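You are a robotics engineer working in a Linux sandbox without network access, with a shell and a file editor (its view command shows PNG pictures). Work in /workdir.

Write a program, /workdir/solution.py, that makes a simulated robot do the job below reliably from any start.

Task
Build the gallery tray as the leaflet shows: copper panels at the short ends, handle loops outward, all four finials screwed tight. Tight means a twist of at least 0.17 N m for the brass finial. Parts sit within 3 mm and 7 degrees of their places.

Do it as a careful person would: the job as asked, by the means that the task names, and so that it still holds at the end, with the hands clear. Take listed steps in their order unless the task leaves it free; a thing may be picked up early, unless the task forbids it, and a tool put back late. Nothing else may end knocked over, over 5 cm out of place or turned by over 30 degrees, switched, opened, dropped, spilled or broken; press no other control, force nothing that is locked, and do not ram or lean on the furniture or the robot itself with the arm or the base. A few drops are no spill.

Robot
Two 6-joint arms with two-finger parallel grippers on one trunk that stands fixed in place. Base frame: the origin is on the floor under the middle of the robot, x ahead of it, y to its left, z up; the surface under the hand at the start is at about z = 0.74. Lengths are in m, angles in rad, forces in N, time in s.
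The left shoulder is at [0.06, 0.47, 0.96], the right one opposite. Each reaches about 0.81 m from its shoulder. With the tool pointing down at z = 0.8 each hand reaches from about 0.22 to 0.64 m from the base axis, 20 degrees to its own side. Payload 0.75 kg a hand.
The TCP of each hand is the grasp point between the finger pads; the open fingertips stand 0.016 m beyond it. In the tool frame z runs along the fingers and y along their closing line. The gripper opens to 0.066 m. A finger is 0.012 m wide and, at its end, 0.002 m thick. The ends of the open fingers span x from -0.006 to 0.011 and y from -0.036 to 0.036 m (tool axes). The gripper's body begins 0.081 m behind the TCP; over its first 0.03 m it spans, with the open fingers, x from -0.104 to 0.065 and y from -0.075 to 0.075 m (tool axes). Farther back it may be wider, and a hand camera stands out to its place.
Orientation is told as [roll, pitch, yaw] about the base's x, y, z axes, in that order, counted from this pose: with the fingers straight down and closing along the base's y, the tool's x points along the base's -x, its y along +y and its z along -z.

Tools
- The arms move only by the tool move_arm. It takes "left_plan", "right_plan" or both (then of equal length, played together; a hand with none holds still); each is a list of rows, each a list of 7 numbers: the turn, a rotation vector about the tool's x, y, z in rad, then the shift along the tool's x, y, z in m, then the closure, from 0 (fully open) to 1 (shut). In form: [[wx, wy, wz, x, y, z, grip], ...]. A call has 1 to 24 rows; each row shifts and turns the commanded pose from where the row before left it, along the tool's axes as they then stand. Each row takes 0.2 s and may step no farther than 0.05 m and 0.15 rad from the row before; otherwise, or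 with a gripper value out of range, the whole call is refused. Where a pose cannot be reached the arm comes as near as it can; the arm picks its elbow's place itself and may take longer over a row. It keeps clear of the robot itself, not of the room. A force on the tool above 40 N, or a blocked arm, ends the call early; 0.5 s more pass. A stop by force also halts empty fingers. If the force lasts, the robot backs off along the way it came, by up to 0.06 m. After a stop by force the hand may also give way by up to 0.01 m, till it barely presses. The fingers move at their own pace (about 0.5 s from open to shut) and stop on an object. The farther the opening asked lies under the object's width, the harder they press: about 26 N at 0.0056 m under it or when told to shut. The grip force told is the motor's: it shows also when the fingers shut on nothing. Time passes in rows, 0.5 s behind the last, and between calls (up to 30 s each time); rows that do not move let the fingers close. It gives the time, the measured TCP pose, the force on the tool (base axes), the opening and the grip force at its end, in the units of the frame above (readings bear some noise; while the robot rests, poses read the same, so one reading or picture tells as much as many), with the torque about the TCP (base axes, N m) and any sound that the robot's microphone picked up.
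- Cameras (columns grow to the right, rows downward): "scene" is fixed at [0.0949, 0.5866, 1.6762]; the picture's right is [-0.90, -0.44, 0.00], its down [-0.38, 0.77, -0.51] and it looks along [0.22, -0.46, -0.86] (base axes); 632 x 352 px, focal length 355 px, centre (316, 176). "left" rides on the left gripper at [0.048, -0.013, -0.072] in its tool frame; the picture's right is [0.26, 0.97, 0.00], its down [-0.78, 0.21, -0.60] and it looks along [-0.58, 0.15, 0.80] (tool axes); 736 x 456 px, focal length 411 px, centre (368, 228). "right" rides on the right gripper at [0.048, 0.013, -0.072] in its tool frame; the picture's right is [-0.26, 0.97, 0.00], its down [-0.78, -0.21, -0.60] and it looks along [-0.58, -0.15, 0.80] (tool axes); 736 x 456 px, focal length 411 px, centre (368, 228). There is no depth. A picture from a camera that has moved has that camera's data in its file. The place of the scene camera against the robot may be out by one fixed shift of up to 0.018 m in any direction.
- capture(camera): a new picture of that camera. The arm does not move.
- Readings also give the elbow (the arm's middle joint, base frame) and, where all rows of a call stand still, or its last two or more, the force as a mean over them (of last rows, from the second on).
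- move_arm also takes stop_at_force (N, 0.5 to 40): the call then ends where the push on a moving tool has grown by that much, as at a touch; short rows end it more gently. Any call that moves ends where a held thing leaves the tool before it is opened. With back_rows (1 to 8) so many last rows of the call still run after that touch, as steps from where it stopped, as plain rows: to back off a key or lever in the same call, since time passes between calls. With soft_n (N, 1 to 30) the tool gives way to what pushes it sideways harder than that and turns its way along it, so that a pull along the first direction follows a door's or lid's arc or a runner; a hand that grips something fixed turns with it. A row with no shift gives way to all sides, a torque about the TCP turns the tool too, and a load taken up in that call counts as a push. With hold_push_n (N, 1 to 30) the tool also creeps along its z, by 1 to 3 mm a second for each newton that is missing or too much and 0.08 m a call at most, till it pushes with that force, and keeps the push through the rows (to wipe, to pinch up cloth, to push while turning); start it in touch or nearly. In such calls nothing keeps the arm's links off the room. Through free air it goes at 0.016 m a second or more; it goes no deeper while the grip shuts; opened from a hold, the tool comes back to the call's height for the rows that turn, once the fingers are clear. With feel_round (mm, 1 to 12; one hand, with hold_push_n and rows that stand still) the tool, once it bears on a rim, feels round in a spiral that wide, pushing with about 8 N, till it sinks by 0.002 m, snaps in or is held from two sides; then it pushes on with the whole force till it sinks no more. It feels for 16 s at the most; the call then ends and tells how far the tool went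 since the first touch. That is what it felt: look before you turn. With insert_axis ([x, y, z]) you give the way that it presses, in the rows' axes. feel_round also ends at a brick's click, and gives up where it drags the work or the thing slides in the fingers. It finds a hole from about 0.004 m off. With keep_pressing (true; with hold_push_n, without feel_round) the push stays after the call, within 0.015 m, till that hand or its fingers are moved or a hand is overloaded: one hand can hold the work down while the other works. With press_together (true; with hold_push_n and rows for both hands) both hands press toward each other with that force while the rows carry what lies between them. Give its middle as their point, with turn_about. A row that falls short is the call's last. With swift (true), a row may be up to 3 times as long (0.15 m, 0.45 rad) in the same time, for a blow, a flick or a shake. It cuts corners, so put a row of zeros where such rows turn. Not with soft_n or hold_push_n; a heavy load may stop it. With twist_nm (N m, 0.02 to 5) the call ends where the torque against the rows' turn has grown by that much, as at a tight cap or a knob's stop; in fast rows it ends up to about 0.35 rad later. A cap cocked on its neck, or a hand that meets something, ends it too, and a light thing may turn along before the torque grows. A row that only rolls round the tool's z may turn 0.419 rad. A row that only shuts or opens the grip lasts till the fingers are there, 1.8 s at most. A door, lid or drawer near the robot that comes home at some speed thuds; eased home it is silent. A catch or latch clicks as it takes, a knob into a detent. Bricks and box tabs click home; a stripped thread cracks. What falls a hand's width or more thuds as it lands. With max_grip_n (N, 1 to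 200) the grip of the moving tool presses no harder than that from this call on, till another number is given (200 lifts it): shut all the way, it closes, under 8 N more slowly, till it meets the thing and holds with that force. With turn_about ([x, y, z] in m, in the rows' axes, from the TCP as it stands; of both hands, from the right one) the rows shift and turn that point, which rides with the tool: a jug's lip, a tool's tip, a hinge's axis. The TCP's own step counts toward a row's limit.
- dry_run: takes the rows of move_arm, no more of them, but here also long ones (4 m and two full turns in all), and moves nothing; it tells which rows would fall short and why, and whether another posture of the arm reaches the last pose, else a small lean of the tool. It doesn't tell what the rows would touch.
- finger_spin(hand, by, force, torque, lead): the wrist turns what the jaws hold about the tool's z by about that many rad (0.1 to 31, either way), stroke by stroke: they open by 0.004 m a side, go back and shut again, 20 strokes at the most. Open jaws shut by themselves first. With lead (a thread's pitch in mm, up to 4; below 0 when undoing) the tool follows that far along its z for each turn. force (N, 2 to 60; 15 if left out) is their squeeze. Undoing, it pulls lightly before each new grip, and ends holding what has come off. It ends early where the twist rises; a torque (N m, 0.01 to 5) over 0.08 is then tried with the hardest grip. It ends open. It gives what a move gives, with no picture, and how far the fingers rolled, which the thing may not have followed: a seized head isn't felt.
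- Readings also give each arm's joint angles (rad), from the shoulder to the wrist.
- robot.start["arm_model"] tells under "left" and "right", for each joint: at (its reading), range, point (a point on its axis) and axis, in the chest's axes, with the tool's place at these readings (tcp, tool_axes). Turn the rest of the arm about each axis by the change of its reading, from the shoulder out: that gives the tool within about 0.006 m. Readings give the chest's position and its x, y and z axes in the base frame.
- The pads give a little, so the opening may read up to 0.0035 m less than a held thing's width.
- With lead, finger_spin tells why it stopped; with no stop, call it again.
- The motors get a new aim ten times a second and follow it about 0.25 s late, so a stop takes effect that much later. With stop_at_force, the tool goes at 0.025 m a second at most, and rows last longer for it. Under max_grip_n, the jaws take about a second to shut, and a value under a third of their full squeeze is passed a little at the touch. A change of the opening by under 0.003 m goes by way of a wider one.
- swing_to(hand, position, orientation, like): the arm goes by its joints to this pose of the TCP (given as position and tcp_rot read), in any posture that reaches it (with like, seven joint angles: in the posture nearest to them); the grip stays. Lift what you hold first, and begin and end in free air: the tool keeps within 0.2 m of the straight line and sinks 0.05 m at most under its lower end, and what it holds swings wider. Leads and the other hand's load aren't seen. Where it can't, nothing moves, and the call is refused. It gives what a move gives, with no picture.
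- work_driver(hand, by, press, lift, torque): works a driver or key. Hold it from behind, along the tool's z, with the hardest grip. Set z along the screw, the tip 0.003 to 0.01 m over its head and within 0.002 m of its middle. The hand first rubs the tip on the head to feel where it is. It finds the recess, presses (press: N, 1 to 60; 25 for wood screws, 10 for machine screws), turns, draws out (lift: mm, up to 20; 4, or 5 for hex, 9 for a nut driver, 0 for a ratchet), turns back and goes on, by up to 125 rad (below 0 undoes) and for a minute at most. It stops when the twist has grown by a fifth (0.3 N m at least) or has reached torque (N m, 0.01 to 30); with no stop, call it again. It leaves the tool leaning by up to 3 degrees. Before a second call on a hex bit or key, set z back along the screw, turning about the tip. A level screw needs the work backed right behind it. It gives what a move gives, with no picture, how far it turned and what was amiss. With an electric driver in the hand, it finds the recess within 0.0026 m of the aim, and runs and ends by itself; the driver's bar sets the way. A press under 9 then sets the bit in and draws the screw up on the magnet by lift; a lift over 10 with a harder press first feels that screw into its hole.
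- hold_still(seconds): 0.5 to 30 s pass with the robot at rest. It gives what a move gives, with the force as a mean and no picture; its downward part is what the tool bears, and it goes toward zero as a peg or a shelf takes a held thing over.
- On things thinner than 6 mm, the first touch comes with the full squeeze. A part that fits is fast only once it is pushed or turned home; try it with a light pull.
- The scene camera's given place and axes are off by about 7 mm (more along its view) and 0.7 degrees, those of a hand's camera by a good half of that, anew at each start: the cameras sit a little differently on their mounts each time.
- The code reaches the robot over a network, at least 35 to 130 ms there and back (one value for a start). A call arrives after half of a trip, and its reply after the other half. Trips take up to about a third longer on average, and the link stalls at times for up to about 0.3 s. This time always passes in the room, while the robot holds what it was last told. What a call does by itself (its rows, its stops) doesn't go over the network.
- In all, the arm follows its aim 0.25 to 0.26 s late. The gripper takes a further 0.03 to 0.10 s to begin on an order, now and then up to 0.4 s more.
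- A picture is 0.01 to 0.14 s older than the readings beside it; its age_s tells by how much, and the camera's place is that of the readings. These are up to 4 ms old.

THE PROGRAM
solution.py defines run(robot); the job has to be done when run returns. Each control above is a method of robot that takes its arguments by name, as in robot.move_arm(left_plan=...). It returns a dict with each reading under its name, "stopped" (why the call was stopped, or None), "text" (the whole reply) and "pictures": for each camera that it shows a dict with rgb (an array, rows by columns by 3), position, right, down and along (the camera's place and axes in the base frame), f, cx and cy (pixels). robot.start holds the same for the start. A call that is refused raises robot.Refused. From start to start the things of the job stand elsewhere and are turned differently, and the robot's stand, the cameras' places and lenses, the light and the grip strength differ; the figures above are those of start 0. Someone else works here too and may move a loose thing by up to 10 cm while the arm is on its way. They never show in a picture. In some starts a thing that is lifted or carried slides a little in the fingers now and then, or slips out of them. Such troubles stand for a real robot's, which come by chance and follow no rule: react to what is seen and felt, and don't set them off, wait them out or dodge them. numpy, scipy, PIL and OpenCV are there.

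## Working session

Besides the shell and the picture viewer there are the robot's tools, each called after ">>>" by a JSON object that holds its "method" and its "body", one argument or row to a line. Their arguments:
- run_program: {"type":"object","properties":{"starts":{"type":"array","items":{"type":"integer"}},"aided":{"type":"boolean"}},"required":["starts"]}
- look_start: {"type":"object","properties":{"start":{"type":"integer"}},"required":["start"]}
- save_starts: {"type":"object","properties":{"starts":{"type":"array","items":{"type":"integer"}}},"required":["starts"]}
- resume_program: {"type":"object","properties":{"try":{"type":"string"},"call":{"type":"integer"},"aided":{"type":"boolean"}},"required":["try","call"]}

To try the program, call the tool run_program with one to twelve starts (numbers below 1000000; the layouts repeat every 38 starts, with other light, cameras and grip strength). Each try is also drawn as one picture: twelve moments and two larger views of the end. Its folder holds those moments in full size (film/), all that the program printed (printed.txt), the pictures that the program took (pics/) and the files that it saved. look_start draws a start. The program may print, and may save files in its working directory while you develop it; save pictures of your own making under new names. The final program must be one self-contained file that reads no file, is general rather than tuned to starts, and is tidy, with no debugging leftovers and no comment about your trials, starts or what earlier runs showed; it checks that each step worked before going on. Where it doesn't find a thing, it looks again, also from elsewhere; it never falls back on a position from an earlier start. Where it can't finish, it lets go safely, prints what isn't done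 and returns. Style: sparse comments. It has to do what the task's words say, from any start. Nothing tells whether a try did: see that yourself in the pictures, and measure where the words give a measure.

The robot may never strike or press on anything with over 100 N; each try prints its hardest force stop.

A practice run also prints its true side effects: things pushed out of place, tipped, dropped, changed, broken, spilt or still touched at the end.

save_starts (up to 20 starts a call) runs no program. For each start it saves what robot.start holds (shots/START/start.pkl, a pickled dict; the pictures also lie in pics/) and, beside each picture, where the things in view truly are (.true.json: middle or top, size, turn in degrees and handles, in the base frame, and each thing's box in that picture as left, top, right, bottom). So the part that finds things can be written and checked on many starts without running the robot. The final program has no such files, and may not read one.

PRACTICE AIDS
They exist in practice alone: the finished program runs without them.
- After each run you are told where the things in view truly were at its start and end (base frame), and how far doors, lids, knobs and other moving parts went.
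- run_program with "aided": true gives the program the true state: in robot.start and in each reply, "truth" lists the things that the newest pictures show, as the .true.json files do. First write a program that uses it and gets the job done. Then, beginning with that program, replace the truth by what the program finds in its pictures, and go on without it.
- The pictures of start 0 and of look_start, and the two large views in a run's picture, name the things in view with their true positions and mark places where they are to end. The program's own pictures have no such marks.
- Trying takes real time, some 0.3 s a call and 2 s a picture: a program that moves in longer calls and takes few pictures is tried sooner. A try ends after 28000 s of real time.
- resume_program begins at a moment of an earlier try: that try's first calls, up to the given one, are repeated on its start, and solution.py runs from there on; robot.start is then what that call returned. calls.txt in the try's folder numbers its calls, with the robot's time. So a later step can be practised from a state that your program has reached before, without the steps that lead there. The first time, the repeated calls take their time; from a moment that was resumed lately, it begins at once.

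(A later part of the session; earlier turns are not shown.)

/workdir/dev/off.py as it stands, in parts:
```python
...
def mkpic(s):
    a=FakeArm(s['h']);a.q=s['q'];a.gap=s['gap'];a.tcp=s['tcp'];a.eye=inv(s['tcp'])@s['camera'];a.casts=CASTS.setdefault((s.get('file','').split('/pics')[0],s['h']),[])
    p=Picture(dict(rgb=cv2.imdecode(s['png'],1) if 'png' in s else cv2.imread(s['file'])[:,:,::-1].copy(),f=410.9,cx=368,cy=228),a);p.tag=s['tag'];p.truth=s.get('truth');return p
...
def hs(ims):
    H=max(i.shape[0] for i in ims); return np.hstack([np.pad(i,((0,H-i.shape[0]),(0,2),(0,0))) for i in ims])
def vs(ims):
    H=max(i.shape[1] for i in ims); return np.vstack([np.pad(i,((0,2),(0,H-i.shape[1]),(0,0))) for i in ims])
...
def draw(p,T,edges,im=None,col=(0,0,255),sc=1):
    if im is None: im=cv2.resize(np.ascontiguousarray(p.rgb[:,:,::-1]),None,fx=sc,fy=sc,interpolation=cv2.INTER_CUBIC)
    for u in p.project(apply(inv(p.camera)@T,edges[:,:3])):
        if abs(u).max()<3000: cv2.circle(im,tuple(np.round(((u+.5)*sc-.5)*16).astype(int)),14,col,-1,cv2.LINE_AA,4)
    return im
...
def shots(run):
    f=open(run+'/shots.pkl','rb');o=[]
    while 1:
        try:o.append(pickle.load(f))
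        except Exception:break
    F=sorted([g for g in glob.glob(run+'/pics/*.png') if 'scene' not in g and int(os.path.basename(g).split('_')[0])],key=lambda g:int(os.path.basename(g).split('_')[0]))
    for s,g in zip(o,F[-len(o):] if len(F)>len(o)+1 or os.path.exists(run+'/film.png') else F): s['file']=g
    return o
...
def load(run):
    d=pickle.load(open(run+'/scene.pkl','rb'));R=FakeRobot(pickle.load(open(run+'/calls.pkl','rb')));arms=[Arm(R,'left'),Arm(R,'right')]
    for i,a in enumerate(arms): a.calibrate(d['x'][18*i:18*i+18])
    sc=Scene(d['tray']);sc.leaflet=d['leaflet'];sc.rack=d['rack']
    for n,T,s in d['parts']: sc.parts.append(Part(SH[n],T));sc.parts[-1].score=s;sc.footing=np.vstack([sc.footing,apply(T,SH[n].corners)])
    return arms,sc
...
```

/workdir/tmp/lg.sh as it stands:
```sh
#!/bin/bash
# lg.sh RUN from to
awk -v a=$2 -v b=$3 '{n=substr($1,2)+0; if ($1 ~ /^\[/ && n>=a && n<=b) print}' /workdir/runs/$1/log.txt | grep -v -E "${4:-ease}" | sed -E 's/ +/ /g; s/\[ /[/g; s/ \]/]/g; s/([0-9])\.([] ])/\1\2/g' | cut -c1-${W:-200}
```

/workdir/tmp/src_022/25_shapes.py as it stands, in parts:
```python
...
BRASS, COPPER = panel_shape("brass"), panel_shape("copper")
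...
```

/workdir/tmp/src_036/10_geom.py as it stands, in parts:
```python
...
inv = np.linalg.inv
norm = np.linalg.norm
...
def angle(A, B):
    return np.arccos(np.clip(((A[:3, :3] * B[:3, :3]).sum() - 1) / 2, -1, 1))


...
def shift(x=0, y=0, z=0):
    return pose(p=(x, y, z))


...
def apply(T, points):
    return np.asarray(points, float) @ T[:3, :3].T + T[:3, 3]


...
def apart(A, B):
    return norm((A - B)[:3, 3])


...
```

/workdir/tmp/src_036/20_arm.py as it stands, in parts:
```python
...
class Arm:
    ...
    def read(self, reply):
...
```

```bash
cd /workdir && export OMP_NUM_THREADS=1 && cat > tmp/h3.py <<'EOF'
exec(open('/workdir/dev/off.py').read())
R=pickle.load(open('/workdir/tmp/h2.pkl','rb'))
pads=shift(0.002,0,0.01)
def err(tcp,H,t):
    T=tcp@H
    return norm(apply(T,BRASS.middle)-t['centre'])*1e3, abs(np.degrees(np.arccos(min(1,abs(T[2,2]))))-min(t['tilt'],180-t['tilt']))
def sim(rule,show=False):
    bad=0;n=0;mid=0
    for run,H0,rows in R:
        H=H0
        for k,tcp,t,C in rows:
            near=[c for c in C if angle(H,c[2])<0.56]
            H2=rule(H,near) if near else H
            e=err(tcp,H2,t);n+=1
            b=e[0]>5 or e[1]>6; bad+=b; mid+=e[0]>3.5 or e[1]>3.5
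            if b and show:
                best=min(C,key=lambda c:sum(err(tcp,c[2],t)))
                ch=[c for c in C if c[2] is H2]
                print(run[-13:],k,'off %.0f'%(apply(H0,BRASS.middle)[0]*1e3),np.round(e),'chosen',np.round([ch[0][i] for i in (0,1,3,4,5)],2) if ch else 'kept','| best',np.round(err(tcp,best[2],t)),np.round([best[i] for i in (0,1,3,4,5)],2),'first',np.round(err(tcp,H0,t)))
            H=H2
    return bad,mid,n
def mk(we=0,wc=0,wm=0,wa=0.1,wd=6,thr=0.225):
    def rule(H,C):
        def s(c): return c[1]-wa*angle(H,c[2])-wd*apart(pads,c[2]@inv(H)@pads)
        c=max(C,key=lambda c:s(c)+we*c[3]+wc*c[4]+wm*c[5])
        return c[2] if s(c)>thr else H
    return rule
if __name__=='__main__':
    print('now',sim(mk(),True))
    print('never',sim(lambda H,C:H))
    for kw in [dict(we=.3),dict(we=.6),dict(we=1),dict(wc=.003),dict(wc=.006),dict(wc=.012),dict(wm=.15),dict(wm=.3),dict(wm=.5),dict(wa=.2),dict(wa=.3),dict(wa=.4),dict(wa=.2,wm=.3),dict(wa=.2,wc=.006)]:
        print(kw,sim(mk(**kw)))
EOF
python3 tmp/h3.py
```

```text
027_start1106 92 off 1 [6. 4.] chosen [0.12 0.4  0.33 8.   0.36] | best [6. 0.] [0.   0.39 0.35 8.   0.36] first [7. 0.]
027_start1106 93 off 1 [6. 0.] chosen [ 0.    0.53  0.41 12.    0.52] | best [6. 0.] [ 0.    0.53  0.41 12.    0.52] first [6. 0.]
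027_start1106 94 off 1 [6. 0.] chosen [ 0.    0.5   0.41 14.    0.61] | best [6. 0.] [ 0.    0.5   0.41 14.    0.61] first [7. 0.]
027_start1106 95 off 1 [6. 1.] chosen [-0.36  0.38  0.43 13.    0.5 ] | best [6. 1.] [0.24 0.19 0.28 2.   0.09] first [ 8. 18.]
027_start1109 119 off -9 [8. 0.] chosen [ 0.    0.44  0.38 24.    0.77] | best [8. 0.] [ 0.    0.44  0.38 24.    0.77] first [8. 0.]
027_start1109 120 off -9 [6. 0.] chosen [ 0.    0.41  0.4  16.    0.52] | best [6. 0.] [ 0.    0.41  0.4  16.    0.52] first [6. 0.]
027_start1109 121 off -9 [7. 0.] chosen [ 0.    0.52  0.42 22.    0.69] | best [7. 0.] [ 0.    0.52  0.42 22.    0.69] first [6. 0.]
027_start1109 162 off 2 [8. 3.] chosen [ 0.12  0.36  0.39 14.    0.52] | best [8. 0.] [ 0.    0.29  0.42 17.    0.63] first [8. 0.]
/027_start241 107 off -10 [5. 5.] chosen [-0.36  0.33  0.42 10.    0.48] | best [3. 1.] [-0.48  0.3   0.41  6.    0.3 ] first [ 8. 12.]
/027_start248 115 off 0 [8. 0.] chosen [ 0.    0.42  0.43 25.    0.76] | best [8. 0.] [ 0.    0.42  0.43 25.    0.76] first [7. 0.]
/027_start248 116 off 0 [8. 0.] chosen [ 0.    0.36  0.48 19.    0.59] | best [8. 0.] [ 0.    0.36  0.48 19.    0.59] first [8. 0.]
/027_start248 117 off 0 [7. 0.] chosen [ 0.    0.48  0.46 26.    0.81] | best [7. 0.] [ 0.    0.48  0.46 26.    0.81] first [8. 0.]
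028_start1150 101 off 4 [5. 0.] chosen kept | best [7. 0.] [ 0.    0.22  0.47 25.    0.68] first [5. 0.]
028_start1150 108 off 1 [6. 3.] chosen [ 0.12  0.28  0.55 44.    0.77] | best [6. 0.] [ 0.    0.26  0.67 43.    0.77] first [5. 0.]
028_start1150 109 off 1 [7. 4.] chosen kept | best [7. 3.] [ 0.    0.16  0.51 28.    0.58] first [7. 0.]
028_start1150 110 off 1 [7. 2.] chosen kept | best [6. 3.] [-0.12  0.18  0.49 30.    0.59] first [7. 1.]
028_start1150 111 off 1 [7. 2.] chosen kept | best [10.  1.] [ 0.    0.17  0.43 29.    0.62] first [7. 1.]
028_start1150 112 off 1 [8. 2.] chosen kept | best [9. 2.] [ 0.    0.19  0.44 24.    0.62] first [8. 1.]
028_start1154 103 off -1 [7. 0.] chosen [ 0.    0.58  0.41 15.    0.6 ] | best [7. 0.] [ 0.    0.58  0.41 15.    0.6 ] first [7. 0.]
028_start1154 131 off 2 [6. 4.] chosen [-0.24  0.39  0.42 22.    0.85] | best [7. 1.] [-0.12  0.33  0.41 22.    0.85] first [ 6. 10.]
028_start1154 132 off 2 [6. 4.] chosen [-0.24  0.57  0.4  17.    0.65] | best [7. 1.] [-0.12  0.54  0.41 22.    0.88] first [6. 9.]
028_start1154 133 off 2 [6. 0.] chosen [-0.36  0.36  0.44 18.    0.72] | best [6. 0.] [-0.36  0.36  0.44 18.    0.72] first [6. 9.]
028_start1154 156 off 0 [6. 0.] chosen [ 0.    0.49  0.44 16.    0.59] | best [6. 0.] [ 0.    0.49  0.44 16.    0.59] first [5. 0.]
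028_start1154 157 off 0 [7. 2.] chosen [ 0.    0.46  0.41 22.    0.81] | best [7. 2.] [ 0.    0.46  0.41 22.    0.81] first [8. 0.]
028_start1154 158 off 0 [6. 1.] chosen [-0.12  0.44  0.41 23.    0.82] | best [6. 0.] [ 0.    0.43  0.41 22.    0.81] first [7. 0.]
028_start1154 159 off 0 [7. 3.] chosen [ 0.    0.42  0.39 24.    0.89] | best [8. 0.] [ 0.12  0.39  0.4  24.    0.89] first [7. 3.]
028_start1154 162 off 1 [6. 1.] chosen [ 0.    0.34  0.35 13.    0.59] | best [6. 1.] [ 0.    0.34  0.35 13.    0.59] first [6. 1.]
028_start1154 163 off 1 [6. 1.] chosen [ 0.    0.54  0.38 18.    0.78] | best [6. 1.] [ 0.    0.54  0.38 18.    0.78] first [6. 1.]
028_start1154 164 off 1 [6. 1.] chosen [ 0.    0.58  0.4  20.    0.87] | best [6. 1.] [ 0.    0.58  0.4  20.    0.87] first [6. 1.]
028_start1154 165 off 1 [6. 0.] chosen [ 0.24  0.6   0.35 19.    0.86] | best [6. 0.] [ 0.24  0.6   0.35 19.    0.86] first [ 7. 17.]
028_start1157 123 off 2 [7. 3.] chosen [ 0.12  0.4   0.4  22.    0.88] | best [7. 0.] [ 0.    0.37  0.41 21.    0.84] first [7. 0.]
028_start1157 124 off 2 [5. 0.] chosen [ 0.    0.53  0.41 18.    0.72] | best [5. 0.] [ 0.    0.53  0.41 18.    0.72] first [5. 0.]
028_start1157 125 off 2 [6. 0.] chosen [ 0.    0.45  0.42 19.    0.76] | best [6. 0.] [ 0.    0.45  0.42 19.    0.76] first [6. 0.]
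028_start1157 126 off 2 [ 7. 11.] chosen [-0.12  0.25  0.4  11.    0.41] | best [5. 1.] [-0.24  0.24  0.48 23.    0.72] first [ 7. 18.]
028_start1157 127 off 2 [ 7. 12.] chosen [-0.12  0.23  0.4  14.    0.5 ] | best [6. 1.] [-0.36  0.28  0.47 21.    0.66] first [ 7. 19.]
028_start1157 151 off 1 [7. 0.] chosen [ 0.    0.51  0.36 20.    0.87] | best [7. 0.] [ 0.    0.51  0.36 20.    0.87] first [6. 0.]
028_start1157 152 off 1 [6. 0.] chosen [ 0.    0.53  0.39 20.    0.87] | best [6. 0.] [ 0.    0.53  0.39 20.    0.87] first [6. 0.]
028_start1160 131 off -6 [10.  0.] chosen [ 0.    0.38  0.31 10.    0.36] | best [10.  0.] [ 0.    0.38  0.31 10.    0.36] first [10.  0.]
028_start1160 132 off -6 [8. 0.] chosen [ 0.    0.57  0.33 16.    0.57] | best [8. 0.] [ 0.    0.57  0.33 16.    0.57] first [8. 0.]
028_start1160 133 off -6 [10.  1.] chosen [0.   0.43 0.3  9.   0.32] | best [10.  1.] [0.   0.43 0.3  9.   0.32] first [10.  1.]
028_start1160 134 off -6 [11.  2.] chosen [-0.12  0.47  0.32 13.    0.45] | best [11.  2.] [-0.12  0.47  0.32 13.    0.45] first [11.  9.]
028_start1171 102 off 1 [5. 0.] chosen [ 0.    0.5   0.41 20.    0.83] | best [5. 0.] [ 0.    0.5   0.41 20.    0.83] first [5. 0.]
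029_start1150 127 off -8 [5. 1.] chosen [ 0.    0.36  0.41 23.    0.62] | best [5. 1.] [ 0.    0.36  0.41 23.    0.62] first [7. 2.]
029_start1150 128 off -8 [5. 4.] chosen [ 0.12  0.41  0.33 20.    0.51] | best [5. 0.] [ 0.    0.38  0.37 22.    0.59] first [6. 3.]
029_start1150 133 off -7 [6. 0.] chosen [ 0.    0.36  0.41 27.    0.64] | best [6. 0.] [ 0.    0.36  0.41 27.    0.64] first [10.  0.]
029_start1150 136 off -7 [5. 5.] chosen [ 0.    0.31  0.44 36.    0.8 ] | best [5. 1.] [-0.12  0.31  0.46 29.    0.67] first [6. 5.]
029_start1150 177 off 7 [6. 0.] chosen kept | best [15.  3.] [0.   0.11 0.24 0.   0.  ] first [6. 0.]
029_start1150 181 off 7 [7. 4.] chosen [-0.24  0.51  0.33  8.    0.36] | best [8. 1.] [-0.36  0.51  0.36  6.    0.27] first [ 7. 18.]
029_start1154 102 off 1 [7. 0.] chosen [ 0.    0.51  0.41 16.    0.64] | best [7. 0.] [ 0.    0.51  0.41 16.    0.64] first [7. 0.]
029_start1157 163 off 3 [6. 0.] chosen [0.   0.57 0.33 4.   0.17] | best [6. 0.] [0.   0.57 0.33 4.   0.17] first [6. 0.]
029_start1157 164 off 3 [7. 0.] chosen [ 0.    0.54  0.37 20.    0.87] | best [7. 0.] [ 0.    0.54  0.37 20.    0.87] first [6. 0.]
029_start1157 165 off 3 [8. 0.] chosen [ 0.    0.52  0.39 16.    0.67] | best [8. 0.] [ 0.    0.52  0.39 16.    0.67] first [7. 0.]
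029_start1160 98 off -6 [10.  1.] chosen [ 0.    0.39  0.32 10.    0.4 ] | best [10.  1.] [ 0.    0.39  0.32 10.    0.4 ] first [11.  1.]
029_start1160 99 off -6 [8. 0.] chosen [0.   0.46 0.31 7.   0.3 ] | best [8. 0.] [0.   0.46 0.31 7.   0.3 ] first [9. 0.]
029_start1160 100 off -6 [8. 0.] chosen [0.   0.6  0.31 4.   0.17] | best [8. 0.] [0.   0.6  0.31 4.   0.17] first [8. 0.]
029_start1160 101 off -6 [7. 0.] chosen [0.   0.46 0.3  6.   0.25] | best [7. 0.] [0.   0.46 0.3  6.   0.25] first [9. 0.]
029_start1160 102 off -6 [7. 1.] chosen [-0.24  0.4   0.31  9.    0.35] | best [7. 1.] [-0.24  0.4   0.31  9.    0.35] first [9. 9.]
030_start1160 126 off -8 [10.  1.] chosen [ 0.    0.33  0.35 19.    0.7 ] | best [10.  1.] [ 0.    0.33  0.35 19.    0.7 ] first [10.  0.]
030_start1160 127 off -8 [8. 0.] chosen [ 0.    0.45  0.34 20.    0.74] | best [8. 0.] [ 0.    0.45  0.34 20.    0.74] first [8. 0.]
030_start1160 128 off -8 [10.  1.] chosen [ 0.    0.37  0.34 19.    0.7 ] | best [10.  1.] [ 0.    0.37  0.34 19.    0.7 ] first [10.  0.]
030_start1160 129 off -8 [11.  0.] chosen [-0.24  0.29  0.34 16.    0.53] | best [11.  0.] [-0.24  0.29  0.34 16.    0.53] first [13. 10.]
030_start1160 130 off -8 [10.  0.] chosen [-0.36  0.4   0.38 23.    0.64] | best [10.  0.] [-0.36  0.4   0.38 23.    0.64] first [19.  0.]
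030_start1160 135 off -11 [8. 0.] chosen [ 0.    0.33  0.29 16.    0.62] | best [8. 0.] [ 0.    0.33  0.29 16.    0.62] first [8. 0.]
030_start1160 136 off -11 [9. 0.] chosen [0.   0.44 0.34 9.   0.36] | best [9. 0.] [0.   0.44 0.34 9.   0.36] first [9. 0.]
030_start1160 137 off -11 [8. 0.] chosen [0.   0.52 0.35 9.   0.38] | best [8. 0.] [0.   0.52 0.35 9.   0.38] first [9. 0.]
030_start1160 138 off -11 [8. 0.] chosen [-0.36  0.54  0.41 17.    0.77] | best [8. 0.] [-0.36  0.54  0.41 17.    0.77] first [10. 19.]
030_start1160 139 off -11 [7. 2.] chosen [-0.36  0.4   0.36  9.    0.43] | best [5. 0.] [-0.24  0.38  0.37 14.    0.64] first [ 5. 17.]
030_start1167 117 off -26 [6. 0.] chosen [0.   0.36 0.35 8.   0.21] | best [6. 0.] [0.   0.36 0.35 8.   0.21] first [3. 0.]
030_start1167 118 off -26 [6. 0.] chosen [ 0.    0.36  0.39 11.    0.28] | best [6. 0.] [ 0.    0.36  0.39 11.    0.28] first [4. 0.]
030_start1167 119 off -26 [6. 1.] chosen [-0.36  0.42  0.34 11.    0.55] | best [6. 1.] [-0.36  0.42  0.34 11.    0.55] first [13. 15.]
030_start1167 120 off -26 [7. 3.] chosen [-0.48  0.31  0.32 16.    0.8 ] | best [4. 1.] [-0.36  0.3   0.32 13.    0.72] first [14. 21.]
030_start1167 121 off -26 [6. 2.] chosen kept | best [5. 2.] [-0.36  0.18  0.32 13.    0.68] first [14. 22.]
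030_start1190 150 off 18 [11.  1.] chosen [ 0.    0.26  0.37 19.    0.83] | best [11.  1.] [ 0.    0.26  0.37 19.    0.83] first [12.  4.]
030_start1190 151 off 18 [11.  1.] chosen [0.   0.32 0.38 7.   0.32] | best [11.  0.] [-0.12  0.3   0.38  5.    0.22] first [11.  2.]
030_start1193 96 off 0 [7. 4.] chosen [ 0.12  0.43  0.52 30.    0.81] | best [6. 0.] [ 0.    0.41  0.54 32.    0.89] first [9. 0.]
030_start1193 138 off -26 [5. 4.] chosen [-0.12  0.33  0.32 15.    0.38] | best [3. 0.] [ 0.    0.29  0.36 23.    0.61] first [2. 0.]
030_start1193 151 off 1 [7. 0.] chosen [ 0.    0.34  0.49 27.    0.79] | best [7. 0.] [ 0.    0.34  0.49 27.    0.79] first [4. 0.]
030_start1193 153 off 1 [7. 0.] chosen [ 0.    0.29  0.48 30.    0.86] | best [7. 0.] [ 0.    0.29  0.48 30.    0.86] first [6. 0.]
030_start1199 116 off 3 [5. 0.] chosen [ 0.    0.53  0.39 17.    0.71] | best [5. 0.] [ 0.    0.53  0.39 17.    0.71] first [5. 0.]
030_start1204 90 off 3 [5. 0.] chosen [ 0.    0.6   0.38 11.    0.5 ] | best [5. 0.] [ 0.    0.6   0.38 11.    0.5 ] first [5. 0.]
030_start1204 152 off -29 [19. 31.] chosen [-0.48  0.35  0.21  7.    0.27] | best [10.  0.] [ 0.    0.18  0.27 13.    0.35] first [2. 0.]
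030_start1204 153 off -29 [25.  8.] chosen [-0.84  0.42  0.25  5.    0.16] | best [4. 0.] [-0.12  0.26  0.3   6.    0.21] first [5. 7.]
036_start1221 132 off -23 [ 8. 10.] chosen [-0.24  0.29  0.35 11.    0.28] | best [3. 0.] [ 0.    0.16  0.39 25.    0.71] first [4. 0.]
036_start1221 133 off -23 [25. 19.] chosen [-0.72  0.43  0.26  6.    0.25] | best [1. 0.] [ 0.    0.25  0.41 26.    0.76] first [2. 0.]
036_start1221 134 off -23 [30. 38.] chosen [-0.84  0.56  0.26  4.    0.15] | best [1. 0.] [ 0.    0.41  0.39 30.    0.86] first [1. 0.]
036_start1221 135 off -23 [27. 28.] chosen [-0.84  0.55  0.26  3.    0.12] | best [2. 1.] [-0.12  0.49  0.4  31.    0.82] first [5. 8.]
036_start1224 132 off 3 [6. 0.] chosen kept | best [7. 4.] [-0.12  0.16  0.44 16.    0.36] first [6. 0.]
036_start1224 133 off 3 [5. 1.] chosen kept | best [6. 2.] [ 0.    0.18  0.48 16.    0.31] first [5. 1.]
036_start1224 134 off 3 [11.  6.] chosen [ 0.36  0.31  0.43 25.    0.68] | best [11.  6.] [ 0.36  0.31  0.43 25.    0.68] first [12. 18.]
036_start1224 135 off 3 [14.  0.] chosen [ 0.36  0.26  0.31 12.    0.31] | best [14.  0.] [ 0.36  0.26  0.31 12.    0.31] first [11. 17.]
036_start1224 136 off 3 [13. 19.] chosen kept | best [7. 6.] [0.6  0.2  0.36 7.   0.19] first [12.  2.]
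036_start1224 159 off 1 [11.  0.] chosen [ 0.    0.47  0.43 11.    0.24] | best [11.  0.] [ 0.    0.47  0.43 11.    0.24] first [12.  0.]
036_start1224 160 off 1 [12.  3.] chosen [ 0.12  0.3   0.46 29.    0.59] | best [13.  0.] [ 0.    0.28  0.42 16.    0.33] first [13.  0.]
036_start1224 161 off 1 [13.  4.] chosen [ 0.12  0.29  0.43 27.    0.56] | best [13.  0.] [ 0.    0.25  0.4  22.    0.48] first [13.  0.]
036_start1224 162 off 1 [ 6. 16.] chosen [-0.12  0.29  0.38 13.    0.29] | best [11.  1.] [-0.48  0.22  0.63 37.    0.6 ] first [17. 25.]
036_start1224 163 off 1 [ 6. 15.] chosen [-0.12  0.27  0.44 12.    0.23] | best [10.  1.] [-0.48  0.23  0.62 21.    0.34] first [16. 25.]
036_start1224 207 off 33 [11.  0.] chosen [ 0.    0.37  0.32 15.    0.45] | best [11.  0.] [ 0.    0.37  0.32 15.    0.45] first [2. 0.]
036_start1224 208 off 33 [14.  4.] chosen [ 0.12  0.32  0.32 14.    0.42] | best [14.  4.] [ 0.    0.3   0.33 13.    0.42] first [3. 0.]
036_start1224 209 off 33 [14.  3.] chosen [ 0.12  0.31  0.34 15.    0.5 ] | best [10.  4.] [-0.12  0.19  0.36 17.    0.47] first [3. 0.]
036_start1224 247 off 19 [12.  3.] chosen [ 0.12  0.34  0.46 21.    0.51] | best [11.  0.] [ 0.    0.34  0.43 21.    0.5 ] first [1. 0.]
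036_start1224 248 off 19 [8. 0.] chosen [ 0.12  0.28  0.38 10.    0.28] | best [5. 4.] [-0.12  0.23  0.42 15.    0.35] first [2. 0.]
036_start1224 249 off 19 [10.  6.] chosen kept | best [10.  4.] [-0.12  0.22  0.39 16.    0.41] first [1. 7.]
036_start1224 250 off 19 [18. 27.] chosen kept | best [7. 1.] [-0.72  0.21  0.29  5.    0.16] first [10. 34.]
036_start1224 251 off 19 [ 9. 20.] chosen [0.   0.31 0.31 8.   0.2 ] | best [11.  3.] [-0.48  0.25  0.28  9.    0.2 ] first [ 6. 20.]
036_start1224 294 off 2 [26.  0.] chosen [ 0.    0.38  0.48 22.    0.55] | best [ 8. 10.] [0.24 0.26 0.47 8.   0.13] first [12.  0.]
036_start1224 295 off 2 [25.  0.] chosen kept | best [18.  0.] [0.   0.25 0.35 9.   0.24] first [11.  0.]
036_start1224 296 off 2 [26. 11.] chosen kept | best [12.  2.] [0.24 0.15 0.35 9.   0.27] first [12. 11.]
036_start1224 297 off 2 [24. 33.] chosen kept | best [8. 2.] [0.6  0.18 0.36 8.   0.19] first [14. 33.]
036_start1224 298 off 2 [24. 40.] chosen kept | best [14.  4.] [-0.84  0.11  0.26  9.    0.29] first [15. 40.]
036_start1224 353 off -11 [11.  0.] chosen [ 0.    0.35  0.48 24.    0.42] | best [11.  0.] [ 0.    0.35  0.48 24.    0.42] first [8. 0.]
036_start1224 354 off -11 [11.  0.] chosen kept | best [12.  0.] [ 0.    0.28  0.5  29.    0.47] first [9. 0.]
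036_start1224 355 off -11 [11. 21.] chosen kept | best [13.  1.] [ 0.36  0.21  0.29 14.    0.27] first [11. 21.]
036_start1224 356 off -11 [11. 18.] chosen kept | best [8. 7.] [ 0.48  0.19  0.33 12.    0.26] first [12. 18.]
036_start1224 357 off -11 [10. 17.] chosen kept | best [8. 7.] [ 0.48  0.19  0.37 11.    0.24] first [12. 17.]
036_start1224 390 off 5 [12.  3.] chosen [-0.12  0.33  0.51 20.    0.43] | best [12.  0.] [ 0.    0.32  0.5  23.    0.53] first [7. 0.]
036_start1224 391 off 5 [11.  3.] chosen kept | best [2. 3.] [-0.12  0.2   0.31 13.    0.32] first [3. 0.]
036_start1224 392 off 5 [11.  1.] chosen [ 0.    0.27  0.37 14.    0.34] | best [11.  1.] [ 0.    0.27  0.37 14.    0.34] first [3. 1.]
036_start1224 393 off 5 [11.  6.] chosen [-0.24  0.32  0.46 15.    0.28] | best [8. 2.] [0.36 0.24 0.29 8.   0.19] first [ 5. 23.]
036_start1224 394 off 5 [11. 12.] chosen kept | best [9. 2.] [0.6  0.23 0.27 6.   0.3 ] first [ 7. 29.]
036_start1224 453 off -13 [12.  0.] chosen [ 0.    0.37  0.62 28.    0.5 ] | best [12.  0.] [ 0.    0.37  0.62 28.    0.5 ] first [9. 0.]
036_start1224 454 off -13 [13.  1.] chosen kept | best [6. 1.] [ 0.    0.23  0.62 29.    0.43] first [7. 1.]
036_start1224 455 off -13 [ 9. 10.] chosen kept | best [4. 6.] [ 0.    0.26  0.46 18.    0.29] first [ 9. 10.]
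036_start1224 456 off -13 [ 4. 33.] chosen kept | best [8. 3.] [-0.72  0.13  0.52 22.    0.52] first [17. 33.]
036_start1224 457 off -13 [ 4. 32.] chosen kept | best [9. 3.] [-0.72  0.13  0.5   6.    0.12] first [16. 32.]
036_start1224 479 off -26 [13.  0.] chosen [ 0.    0.39  0.41 28.    0.41] | best [13.  0.] [ 0.    0.39  0.41 28.    0.41] first [4. 0.]
036_start1224 480 off -26 [13.  1.] chosen [ 0.    0.28  0.28 17.    0.25] | best [13.  1.] [ 0.    0.28  0.28 17.    0.25] first [1. 0.]
036_start1224 481 off -26 [12.  0.] chosen [ 0.    0.32  0.38 29.    0.46] | best [12.  0.] [ 0.    0.32  0.38 29.    0.46] first [2. 0.]
036_start1224 482 off -26 [ 6. 18.] chosen kept | best [13.  0.] [-0.36  0.13  0.27  3.    0.06] first [13. 18.]
036_start1224 483 off -26 [ 6. 21.] chosen kept | best [13.  1.] [-0.36  0.32  0.23  4.    0.09] first [13. 21.]
036_start1227 171 off -27 [8. 7.] chosen [-0.12  0.4   0.31 18.    0.49] | best [3. 4.] [ 0.12  0.31  0.35 21.    0.4 ] first [3. 0.]
036_start1227 172 off -27 [25. 24.] chosen [-0.6   0.41  0.26  6.    0.14] | best [12.  0.] [ 0.    0.2   0.23 16.    0.28] first [3. 0.]
036_start1227 173 off -27 [11. 10.] chosen [-0.48  0.36  0.27 14.    0.35] | best [3. 3.] [-0.12  0.27  0.29 23.    0.62] first [ 9. 14.]
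036_start1227 174 off -27 [24.  6.] chosen [-0.84  0.36  0.18  9.    0.19] | best [5. 1.] [-0.12  0.18  0.25 25.    0.64] first [7. 9.]
036_start1227 175 off -27 [24.  6.] chosen [-0.84  0.34  0.16  9.    0.19] | best [5. 1.] [-0.12  0.18  0.3  22.    0.56] first [7. 9.]
036_start1233 178 off 2 [7. 3.] chosen [ 0.12  0.46  0.4  13.    0.59] | best [7. 0.] [ 0.    0.46  0.4  13.    0.57] first [8. 0.]
036_start1233 179 off 2 [6. 3.] chosen [ 0.12  0.57  0.36 13.    0.59] | best [7. 0.] [ 0.    0.57  0.37 17.    0.74] first [7. 0.]
036_start1233 180 off 2 [6. 4.] chosen [ 0.12  0.51  0.37 14.    0.67] | best [7. 0.] [ 0.    0.51  0.38 16.    0.73] first [7. 0.]
036_start1233 200 off -27 [6. 7.] chosen [-0.12  0.31  0.29  6.    0.35] | best [6. 3.] [ 0.    0.28  0.28 30.    0.62] first [5. 0.]
036_start1233 201 off -27 [6. 6.] chosen kept | best [7. 3.] [ 0.    0.2   0.27 14.    0.34] first [6. 1.]
036_start1233 202 off -27 [6. 6.] chosen kept | best [7. 1.] [ 0.    0.24  0.38 34.    0.77] first [7. 1.]
036_start1233 203 off -27 [7. 1.] chosen [-0.12  0.28  0.33 14.    0.74] | best [7. 1.] [-0.12  0.28  0.33 14.    0.74] first [11.  9.]
036_start1233 204 off -27 [33. 46.] chosen [0.12 0.37 0.29 5.   0.12] | best [7. 1.] [-0.72  0.23  0.46 25.    0.76] first [24. 39.]
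036_start1236 157 off 31 [8. 0.] chosen [ 0.    0.43  0.39 14.    0.7 ] | best [8. 0.] [ 0.    0.43  0.39 14.    0.7 ] first [9. 0.]
036_start1236 158 off 31 [8. 0.] chosen [ 0.    0.54  0.36 14.    0.74] | best [8. 0.] [ 0.    0.54  0.36 14.    0.74] first [8. 0.]
now (np.int64(144), np.int64(190), 301)
never (np.int64(148), np.int64(184), 301)
{'we': 0.3} (np.int64(143), np.int64(189), 301)
{'we': 0.6} (np.int64(145), np.int64(189), 301)
{'we': 1} (np.int64(141), np.int64(188), 301)
{'wc': 0.003} (np.int64(145), np.int64(188), 301)
{'wc': 0.006} (np.int64(139), np.int64(186), 301)
{'wc': 0.012} (np.int64(138), np.int64(187), 301)
{'wm': 0.15} (np.int64(139), np.int64(186), 301)
{'wm': 0.3} (np.int64(139), np.int64(186), 301)
{'wm': 0.5} (np.int64(139), np.int64(189), 301)
{'wa': 0.2} (np.int64(143), np.int64(188), 301)
{'wa': 0.3} (np.int64(134), np.int64(183), 301)
{'wa': 0.4} (np.int64(133), np.int64(183), 301)
{'wa': 0.2, 'wm': 0.3} (np.int64(139), np.int64(185), 301)
{'wa': 0.2, 'wc': 0.006} (np.int64(139), np.int64(185), 301)
```

```bash
cd /workdir && export OMP_NUM_THREADS=1 && cat > tmp/h4.py <<'EOF'
__name__='x'
exec(open('/workdir/tmp/h3.py').read())
def sim(rule,show=False):
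    E=[]
    for run,H0,rows in R:
        if '1224' in run: continue
        H=H0
        for k,tcp,t,C in rows:
            near=[c for c in C if angle(H,c[2])<0.56]
            H=rule(H,near) if near else H
            e=err(tcp,H,t)[1];E.append(e)
            if show and e>6: print(run[-13:],k,round(e),end='; ')
    E=np.array(E);return int((E>10).sum()),int((E>6).sum()),int((E>3.2).sum()),round(E.mean(),2),len(E)
def mk2(wm=0,wc=0,we=0,wa=0.1,wd=6,thr=0.225):
    def rule(H,C):
        def s(c): return c[1]-wa*angle(H,c[2])-wd*apart(pads,c[2]@inv(H)@pads)+wm*(c[5]-0.4)+wc*(c[4]-12)+we*(c[3]-0.33)
        c=max(C,key=s)
        return c[2] if s(c)>thr else H
    return rule
print('now',sim(mk(),True))
for kw in [dict(we=1),dict(wc=.006),dict(wc=.012),dict(wm=.15),dict(wm=.3),dict(wm=.5),dict(wm=.8),dict(wa=.3),dict(wa=.2,wm=.3),dict(wa=.2,wc=.006),dict(wm=.3,we=.5),dict(wm=.2,wc=.004)]:
    print(kw,sim(mk(**kw)),sim(mk2(**kw)))
print(sim(mk2(wm=.3),True))
EOF
python3 tmp/h4.py; bash tmp/lg.sh 036_start1224 0 900 | grep -E "calibrated|MOVE .* panel|TROUBLE|taken|load 0|seated" | cut -c1-130 | sed -n 1,60p
```

```text
028_start1157 126 11; 028_start1157 127 12; 030_start1204 152 31; 030_start1204 153 8; 036_start1221 132 10; 036_start1221 133 19; 036_start1221 134 38; 036_start1221 135 28; 036_start1227 171 7; 036_start1227 172 24; 036_start1227 173 10; 036_start1233 200 7; 036_start1233 202 6; 036_start1233 204 46; now (10, 14, 43, np.float64(1.85), 258)
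{'we': 1} (7, 12, 33, np.float64(1.32), 258) (5, 9, 34, np.float64(1.24), 258)
{'wc': 0.006} (4, 7, 39, np.float64(1.24), 258) (0, 3, 38, np.float64(1.02), 258)
{'wc': 0.012} (6, 10, 45, np.float64(1.47), 258) (0, 3, 45, np.float64(1.11), 258)
{'wm': 0.15} (4, 7, 36, np.float64(1.23), 258) (2, 6, 36, np.float64(1.12), 258)
{'wm': 0.3} (7, 11, 43, np.float64(1.43), 258) (3, 7, 43, np.float64(1.24), 258)
{'wm': 0.5} (6, 10, 50, np.float64(1.48), 258) (0, 5, 50, np.float64(1.23), 258)
{'wm': 0.8} (5, 9, 56, np.float64(1.59), 258) (1, 6, 61, np.float64(1.46), 258)
{'wa': 0.3} (3, 9, 33, np.float64(1.26), 258) (3, 9, 33, np.float64(1.26), 258)
{'wa': 0.2, 'wm': 0.3} (6, 10, 39, np.float64(1.3), 258) (2, 6, 40, np.float64(1.11), 258)
{'wa': 0.2, 'wc': 0.006} (6, 7, 34, np.float64(1.29), 258) (4, 5, 35, np.float64(1.19), 258)
{'wm': 0.3, 'we': 0.5} (6, 10, 41, np.float64(1.29), 258) (3, 8, 43, np.float64(1.21), 258)
{'wm': 0.2, 'wc': 0.004} (6, 10, 42, np.float64(1.34), 258) (0, 4, 40, np.float64(1.05), 258)
030_start1167 117 7; 030_start1204 153 7; 036_start1227 171 7; 036_start1227 172 24; 036_start1227 173 7; 036_start1227 174 12; 036_start1227 175 12; (3, 7, 43, np.float64(1.24), 258)
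[39 65s p17] calibrated 18 43 [371.1 47.9 1570.2] [21.8 2.6 -4.1 -67.3 0.8 -37.9] [4.8 2.1 -7.5 -19.1 20.6 29.7]
[124 200s p52] seated -0.345 [0.4 0.1] [0.7 0.5 7.1]
[150 238s p57] seated 0.162 [0.7 0.1] [-0.6 -0.8 5.7]
[176 275s p62] seated -0.31 [0.7 0.2] [0.6 -1 7.5]
[202 310s p67] seated -0.0245 [-0.1 0] [-0.5 1.6 4.8]
[219 331s p70] TROUBLE dev drop 
[244 372s p76] TROUBLE dev drop 
[278 428s p84] seated -0.191 [0.7 0.2] [-0.2 -2 2.4]
[307 471s p90] seated 0.000999 [0.9 -0.6] [-4.4 6.4 5.6]
[311 476s p91] MOVE brass panel 0.751 left [436.1 446.5 771.5] [433.4 -14.5 750.8] t-20 x0 w3/21 
[322 488s p94] taken 0.535 [-0 -0 0 -0.8 -0 0.4]
[325 494s p95] load 0.386 [0 -0 -0 0.4 0 1.2]
[328 497s p96] load 0.41 [0 -0 0 -0 0 -0.4]
[333 506s p96] seated -0.0159 [-0.6 0.4] [-1 2 5.1]
[337 510s p97] MOVE brass panel 0.147 left [429.6 266.3 771.3] [308.4 110.8 750.1] t0 x0 w3/21 
[348 523s p100] taken 0.582 [0 0 0 -1.6 0 0.8]
[351 528s p101] load 0.637 [-0 -0 -0 -0 0 0]
[354 531s p102] load 0.585 [-0 -0 -0 -0 -0 0]
[359 541s p102] seated -0.34 [-0.1 0.9] [0.8 -1.7 4.4]
[363 545s p103] MOVE brass panel 0.137 left [430.8 338.6 771.5] [433 110.7 750.2] t0 x0 w3/21 
[374 557s p106] taken 0.552 [0 0 -0 -0.8 0 0.8]
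[377 563s p107] load 0.609 [0 0 -0 -0 0 -0]
[380 566s p108] load 0.6 [0 -0 0 -0 -0 -0]
[385 575s p108] seated -0.4 [0.6 -0.6] [0.3 -0.7 4.5]
[389 580s p109] MOVE brass panel 0.129 left [433.9 374.6 771.5] [308.3 -14.4 750.4] t0 x0 w3/21 
[400 592s p112] taken 0.548 [-0 0 0 -2 -0 0.8]
[403 598s p112] TROUBLE dev drop 
[415 619s p116] MOVE brass panel 3.54 left [463.4 215.9 746.7] [468.3 234.8 746.4] t-15 x20 w39/53 EDGE
[425 640s p118] MOVE brass panel 3.33 right [462.5 216.3 747.5] [308.3 -14.1 750.1] t0 x-30 w3/21 
[440 666s p120] load 0.263 [-0 -60 0 -3.9 0 -0.6]
[443 669s p121] load 0.229 [-0 -60 0 -6.4 0 -0.9]
[448 679s p121] seated 2.54 [1.3 -0.2] [-1.6 -2.7 7.4]
[452 684s p122] TROUBLE the brass panel does not sit in its place 
[471 733s p129] MOVE brass panel 0.319 right [312.7 -4.1 791.3] [308.1 -14.4 750.2] t-10 x0 w3/21 
[485 758s p132] load 0.144 [-0 480 0 -19.8 0 10.5]
[488 761s p133] load 0.162 [-0 -60 -0 1.1 0 2.1]
[491 767s p133] TROUBLE dev drop 
[491 767s p133] MOVE brass panel 0.607 right [312.6 -4.7 791.4] [308.1 -14.3 750.2] t-10 x0 w3/21 
[496 776s p134] load 0.244 [0 420 0 -6 -0 1]
[501 782s p135] load 0.25 [-0 -60 -0 1.1 -0 2.7]
[508 792s p136] load 0.218 [-0 60 0 -8.8 0 -1.4]
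[515 802s p137] load 0.193 [0 120 -0 5.3 -0 0.1]
[522 812s p138] load 0.183 [-0 -0 0 7.2 0 -8.4]
[529 823s p139] load 0.264 [-0 -240 0 2.4 0 -1.6]
[532 826s p140] load 0.159 [-0 -60 -0 -7.3 -0 7.8]
[539 836s p141] load 0.122 [-0 -240 -0 -2.4 -0 7.8]
[546 846s p142] load 0.159 [-0 240 0 -10 -0 8.2]
[553 857s p143] load 0.175 [0 360 0 -12 -0 7.2]
[557 861s p144] load 0.26 [0 -0 -0 0.8 -0 0.4]
[561 869s p144] TROUBLE the brass panel does not go in 
[561 869s p144] MOVE brass panel 6.1 right [312.2 -4.5 791.6] [307.8 -14 750.4] t-10 x0 w3/21 
[565 878s p145] load 0.197 [0 -0 -0 2 0 -3.6]
[568 881s p146] load 0.209 [0 -240 0 4.3 0 0.6]
[575 891s p147] load 0.167 [0 -180 -0 2.3 0 -1]
[582 901s p148] load 0.142 [0 300 0 -3.7 0 -0.2]
[589 912s p149] load 0.196 [0 -165 -0 2.8 0 2]
[596 922s p150] load 0.102 [0 360 -0 -10 0 -5]
[599 925s p151] load 0.138 [-0 -60 -0 0.3 0 1]
[607 937s p152] load 0.146 [0 0 -0 11.2 0 -4]
[615 949s p153] load 0.227 [0 0 0 -1.2 0 0]
```

```bash
cd /workdir && export OMP_NUM_THREADS=1 && cat > tmp/h5.py <<'EOF'
exec(open('/workdir/dev/off.py').read())
S=shots('/workdir/runs/036_start1224');ims=[]
for k in (120,122,130,132,159,207):
    s=S[k];p=mkpic(s)
    im=draw(p,s['tcp']@s['hold'],BRASS.edges) if s['held'] else np.ascontiguousarray(p.rgb[:,:,::-1])
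    ims.append(cv2.resize(im,None,fx=.62,fy=.62,interpolation=cv2.INTER_AREA))
    print(k,s['h'],(inv(s['tcp'])@s['camera'])[:3,3]*1e3)
cv2.imwrite('/workdir/tmp/a.png',vs([hs(ims[:3]),hs(ims[3:])]))
EOF
python3 tmp/h5.py;  bash tmp/lg.sh 036_start1224 448 486 | cut -c1-140; bash tmp/lg.sh 036_start1224 615 5000 | grep -E "MOVE .* panel|TROUBLE" | cut -c1-110 | sed -n 1,24p
```

```text
120 right [ 40.34   6.25 -73.83]
122 right [ 40.34   6.25 -73.83]
130 right [ 40.34   6.25 -73.83]
132 right [ 40.34   6.25 -73.83]
159 right [ 40.34   6.25 -73.83]
207 right [ 40.34   6.25 -73.83]
[448 679s p121] sink -2 2.54 [1.3 -0.3] [-1.6 -2.7 7.4]
[448 679s p121] seated 2.54 [1.3 -0.2] [-1.6 -2.7 7.4]
[452 684s p122] tray 644 0.798 [0.6 1.3 -2 -0.2 -0 0.1] [0.9 0.7 0.5 0.1 0.1 0.2]
[452 684s p122] part 79 0.878 0.945 [0 -0 -32.1 1.3 -6 0.1]
[452 684s p122] TROUBLE the brass panel does not sit in its place 
[454 686s p123] tray 632 0.751 [0.4 0.9 0 0 -0 0.1] [0.9 0.8 0.6 0 0.1 0.1]
[454 686s p123] INSPECT [314.1 -13.2 760]
[462 704s p126] found brass panel 378 0.811 [312.7 -4.1 791.3] [4.4 0.1 9]
[462 704s p126] doubtful rail 34.7 [526.2 112.8 744.4]
[471 733s p129] found rail 201 0.641 [526.3 112.4 744.5] [0 0 10]
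[471 733s p129] MOVE brass panel 0.319 right [312.7 -4.1 791.3] [308.1 -14.4 750.2] t-10 x0 w3/21 
[474 746s p130] tray 635 0.812 [0.3 0.9 -0.2 0.2 0 0.3] [0.9 0.7 0.5 0.1 0.1 0.2]
[474 746s p130] part 84 0.913 0.828 [-0.1 -0 -0.1 -0.2 0.1 0.1]
[479 750s p131] part 48 0.923 0.92 [0.5 0 1 -0.4 0 0.3]
[481 754s p131] at grasp [-6.2 0.7 -2.3 -1.1 1.3 -0.1] [0.2 0.3 1]
[482 755s p131] gap 2.2 [5.3 2.4 2.4 0.9 -1.7 -0.5]
[485 758s p132] load 0.144 [-0 480 0 -19.8 0 10.5]
[485 758s p132] tray 189 0.705 [-0.1 0.6 2.2 -0.2 0 0.3] [1 0.8 1.5 0.1 0.1 0.2]
[631 974s p155] TROUBLE the brass panel does not go in 
[631 974s p155] MOVE brass panel 6.37 right [312.7 -4.8 791.2] [415 -180 740] t-10 x0 w3/21 RELAY
[636 986s p156] MOVE brass panel 0.295 right [415 -180 759.5] [307.9 -14.5 749.7] t10 x0 w3/21 
[725 1113s p170] TROUBLE the brass panel does not go in 
[725 1113s p170] MOVE brass panel 0.697 right [418.2 -182.9 759.6] [308 -14.5 750.4] t10 x0 w3/21 
[791 1210s p181] TROUBLE the brass panel does not go in 
[791 1210s p181] MOVE brass panel 6.12 right [418.2 -182.9 759.6] [308.5 -14.1 749.9] t10 x0 w3/21 
[858 1309s p192] TROUBLE the brass panel does not go in 
[858 1309s p192] MOVE brass panel 6.7 right [418.2 -182.9 759.6] [308.3 -14.3 750.5] t10 x0 w3/21 
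[926 1412s p203] TROUBLE the brass panel does not go in 
[926 1412s p203] MOVE brass panel 7.59 right [418.2 -182.9 759.6] [325 -120 740] t10 x0 w3/21 RELAY
[932 1432s p204] MOVE brass panel 0.837 right [325 -120 759.5] [308.4 -14.5 750.2] t10 x30 w3/21 
[960 1472s p210] MOVE copper panel 2.71 left [431.7 410.9 771.6] [370.7 -77 750.2] t-30 x0 w3/21 
[975 1493s p213] TROUBLE dev drop 
[986 1512s p217] MOVE copper panel 0.156 left [431.1 302.4 771.5] [370.8 173.1 750.1] t0 x0 w3/21 
[1012 1551s p223] MOVE copper panel 5.04 left [499.7 352.2 741.5] SLIDE [-3.9 1.7 -9.1] [-67.1 17.4 5.9] [15.9
[1032 1585s p228] MOVE copper panel 5.2 left [499.9 352.4 742.1] SLIDE [-3.9 1.7 -9.1] [-67.1 17.5 5.8] [16 36
[1052 1627s p233] MOVE copper panel 4.42 left [502.9 374.8 742.1] SLIDE [-4 -1.4 -9.1] [67.1 17.3 5.9] [13 -37
[1072 1667s p238] MOVE copper panel 4.01 left [503 373.7 741.6] SLIDE [-4 -1.4 -9.1] [67.1 17.2 5.9] [13 -37.8
[1092 1709s p243] MOVE copper panel 4.78 left [509.2 346.1 741.5] [489.8 347.7 741.5] t0 x-35 w39/49 EDGE
[1102 1726s p245] MOVE copper panel 3.12 right [509.5 346.3 742] [370.9 -76.8 750.2] t0 x15 w3/21 
[1174 1835s p257] TROUBLE the copper panel does not go in 
[1174 1835s p257] MOVE copper panel 0.436 right [371 -77.1 770] [371 -77.1 750.5] t0 x15 w3/21 
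[1233 1924s p268] TROUBLE the copper panel does not go in 
```

View /workdir/tmp/a.png

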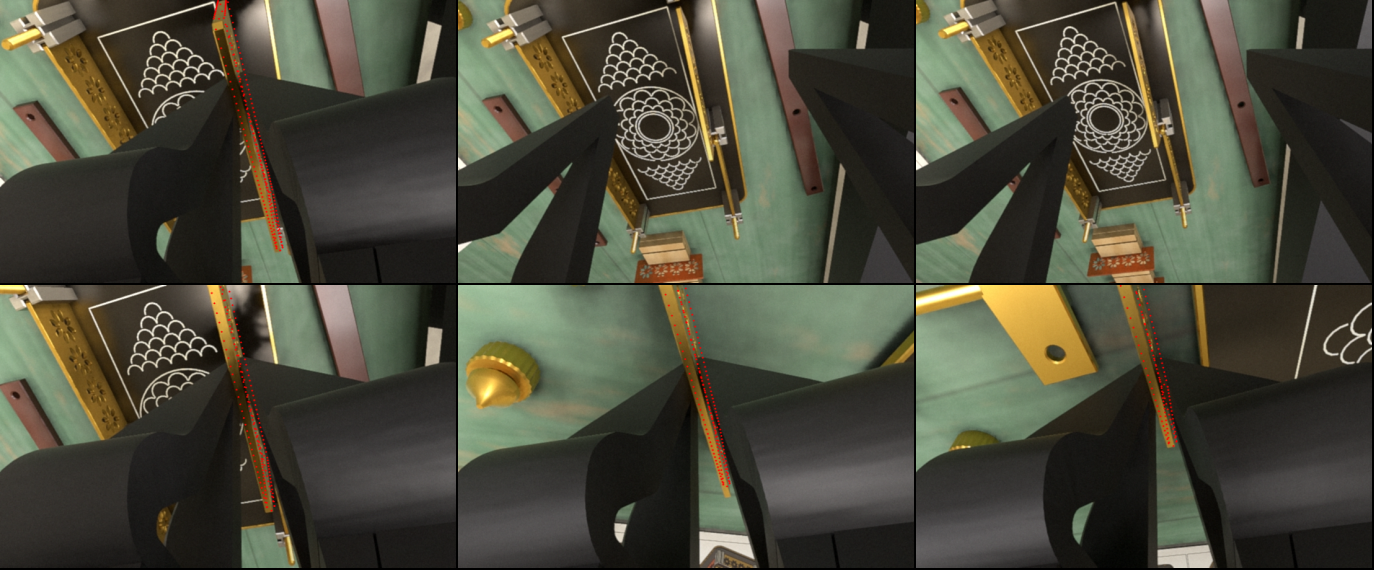

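```bash
cd /workdir && export OMP_NUM_THREADS=1 && bash tmp/lg.sh 036_start1224 636 700 | grep -vE " tray " | cut -c1-120; cat > tmp/h6.py <<'EOF'
exec(open('/workdir/dev/off.py').read())
S=shots('/workdir/runs/036_start1224')
for k in list(range(159,170))+list(range(207,210))+list(range(247,252)):
    s=S[k];T=s['tcp']@s['hold'];m=apply(T,BRASS.middle)
    t=min([t for t in s['truth'] if t['name']==s['held']],key=lambda t:norm(m-t['centre']))
    print(k,((t['centre']-m)@T[:3,:3]*1e3).round(1),round(np.degrees(np.arccos(min(1,abs(T[2,2]))))),t['tilt'])
Y=[]
for run in sorted(glob.glob('/workdir/runs/0[23]*_start*')):
    try: S=shots(run)
    except Exception: continue
    d={s['h']:(inv(s['tcp'])@s['camera'])[1,3]*1e3 for s in S[40:]}
    if len(d)==2: Y.append((round(-d['left'],1),round(d['right'],1),run[-13:]))
print(sorted(y[0] for y in Y)[:12],sorted((y[1],y[2]) for y in Y)[:12],np.median([y[:2] for y in Y],0),len(Y))
EOF
python3 tmp/h6.py
```

```text
[636 986s p156] MOVE brass panel 0.295 right [415 -180 759.5] [307.9 -14.5 749.7] t10 x0 w3/21 
[639 990s p157] part 80 0.734 0.701 [-0 0 -14 1.3 -4.3 0]
[644 994s p158] part 62 0.939 0.928 [-0 -0 1.2 0 0.2 0.1]
[646 997s p158] at grasp [0.7 0.4 -2.4 1.8 0.4 -0.4] [-0.2 0 1.8]
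[647 998s p158] gap 2.2 [0.3 -1.5 2.5 -2.4 -0.6 -0.6]
[648 998s p159] taken 0.468 [-0 -0 0 7.2 0 10.8]
[651 1003s p160] load 0.224 [-0 60 -0 4.9 0 9.7]
[654 1006s p161] load 0.209 [-0 60 -0 5 0 10.5]
[656 1012s p161] thread 40 -5.56 [0.9 -0.5] [-0.3 -1.1 5.5]
[657 1013s p161] sink 24 27 [1.7 -0.3] [-0.4 -1.6 4.7]
[658 1014s p161] sink 11 14.9 [2.1 -0.5] [-1 -4.2 9.3]
[659 1016s p161] sink -2 14.9 [4.6 1.8] [-5.4 -11.2 24.4]
[663 1020s p162] load 0.206 [0 -150 -0 12.7 0 8.6]
[665 1026s p162] thread 40 -9.53 [-1 -0.8] [0.2 0.7 0.2]
[666 1026s p162] sink 24 23.9 [-0.9 -1] [0.7 0.7 -0.7]
[667 1028s p162] sink 11 14.7 [1 -0.8] [0.2 -0.3 7.6]
[668 1029s p162] sink -2 14.4 [2.5 0.3] [-5.5 -12.4 24.2]
[672 1033s p163] load 0.18 [0 -60 -0 9.9 0 5.5]
[674 1039s p163] thread 40 -10.7 [-1.4 -1.9] [0 0.4 0.5]
[675 1040s p163] sink 24 22 [-1 -1.9] [0.2 0.1 -0.5]
[676 1041s p163] sink 11 15 [0.8 -1.2] [-0.7 -3.8 10.9]
[677 1043s p163] sink -2 14.8 [3.1 0.6] [-4.9 -12.2 25.6]
[681 1047s p164] load 0.215 [-0 0 0 11.2 0 2.4]
[683 1052s p164] thread 40 -10.4 [-1.3 -1.8] [-0.3 -0.4 0.3]
[684 1053s p164] sink 24 24.6 [-0.6 0.2] [-0.4 0.8 -0.1]
[685 1055s p164] sink 11 14.6 [1 -0.3] [-0.3 0.2 5.8]
[686 1056s p164] sink -2 14.4 [2.6 1.4] [-4.8 -10.6 23.3]
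[690 1061s p165] load 0.246 [0 0 -0 9.2 0 3.2]
[693 1064s p166] load 0.288 [-0 -120 -0 3.1 0 4.3]
[695 1069s p166] thread 40 -8.89 [-2.1 0.5] [0.4 1.1 1.4]
[696 1070s p166] sink 24 25.5 [-1.9 1.1] [0.8 1.9 0.8]
[697 1072s p166] sink 11 21.9 [-2 2.4] [-4.9 -7.3 17.9]
159 [12.1  1.8  1.1] 0 0
160 [13.1 -0.1  0.3] 0 0
161 [13.3  0.5 -0.1] 0 0
162 [15.3  0.6  6.8] 0 25
163 [14.4  0.3  6.8] 0 25
164 [15.1  0.5  7.3] 0 25
165 [14.5  0.2  6.9] 0 24
166 [5.  0.1 4.2] 0 25
167 [ 4.7 -0.2 -0.4] 1 19
168 [ 4.5 -0.4 -0.5] 0 18
169 [ 4.5 -0.2 -0.5] 0 19
207 [0.4 1.8 1.5] 0 0
208 [2.  0.7 0.4] 0 0
209 [ 3.1  0.8 -2.8] 0 3
247 [-0.5  1.2  0.7] 0 180
248 [  3.    1.4 -10.6] 0 177
249 [  3.5   1.  -13. ] 0 170
250 [  7.6   1.1 -20. ] 0 143
251 [  4.8   1.3 -17.1] 1 156
[np.float64(5.8), np.float64(7.4), np.float64(7.5), np.float64(8.1), np.float64(8.8), np.float64(8.9), np.float64(8.9), np.float64(9.0), np.float64(9.1), np.float64(9.2), np.float64(9.2), np.float64(9.4)] [(np.float64(6.2), '036_start1224'), (np.float64(7.5), '036_start1230'), (np.float64(8.3), '/023_start163'), (np.float64(8.5), '/027_start229'), (np.float64(9.1), '/027_start248'), (np.float64(9.5), '029_start1180'), (np.float64(9.6), '/022_start119'), (np.float64(9.7), '/022_start117'), (np.float64(10.0), '036_start1233'), (np.float64(10.1), 's/020_start19'), (np.float64(10.2), '027_start1118'), (np.float64(10.2), 's/020_start20')] [12.5 12.8] 97
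```

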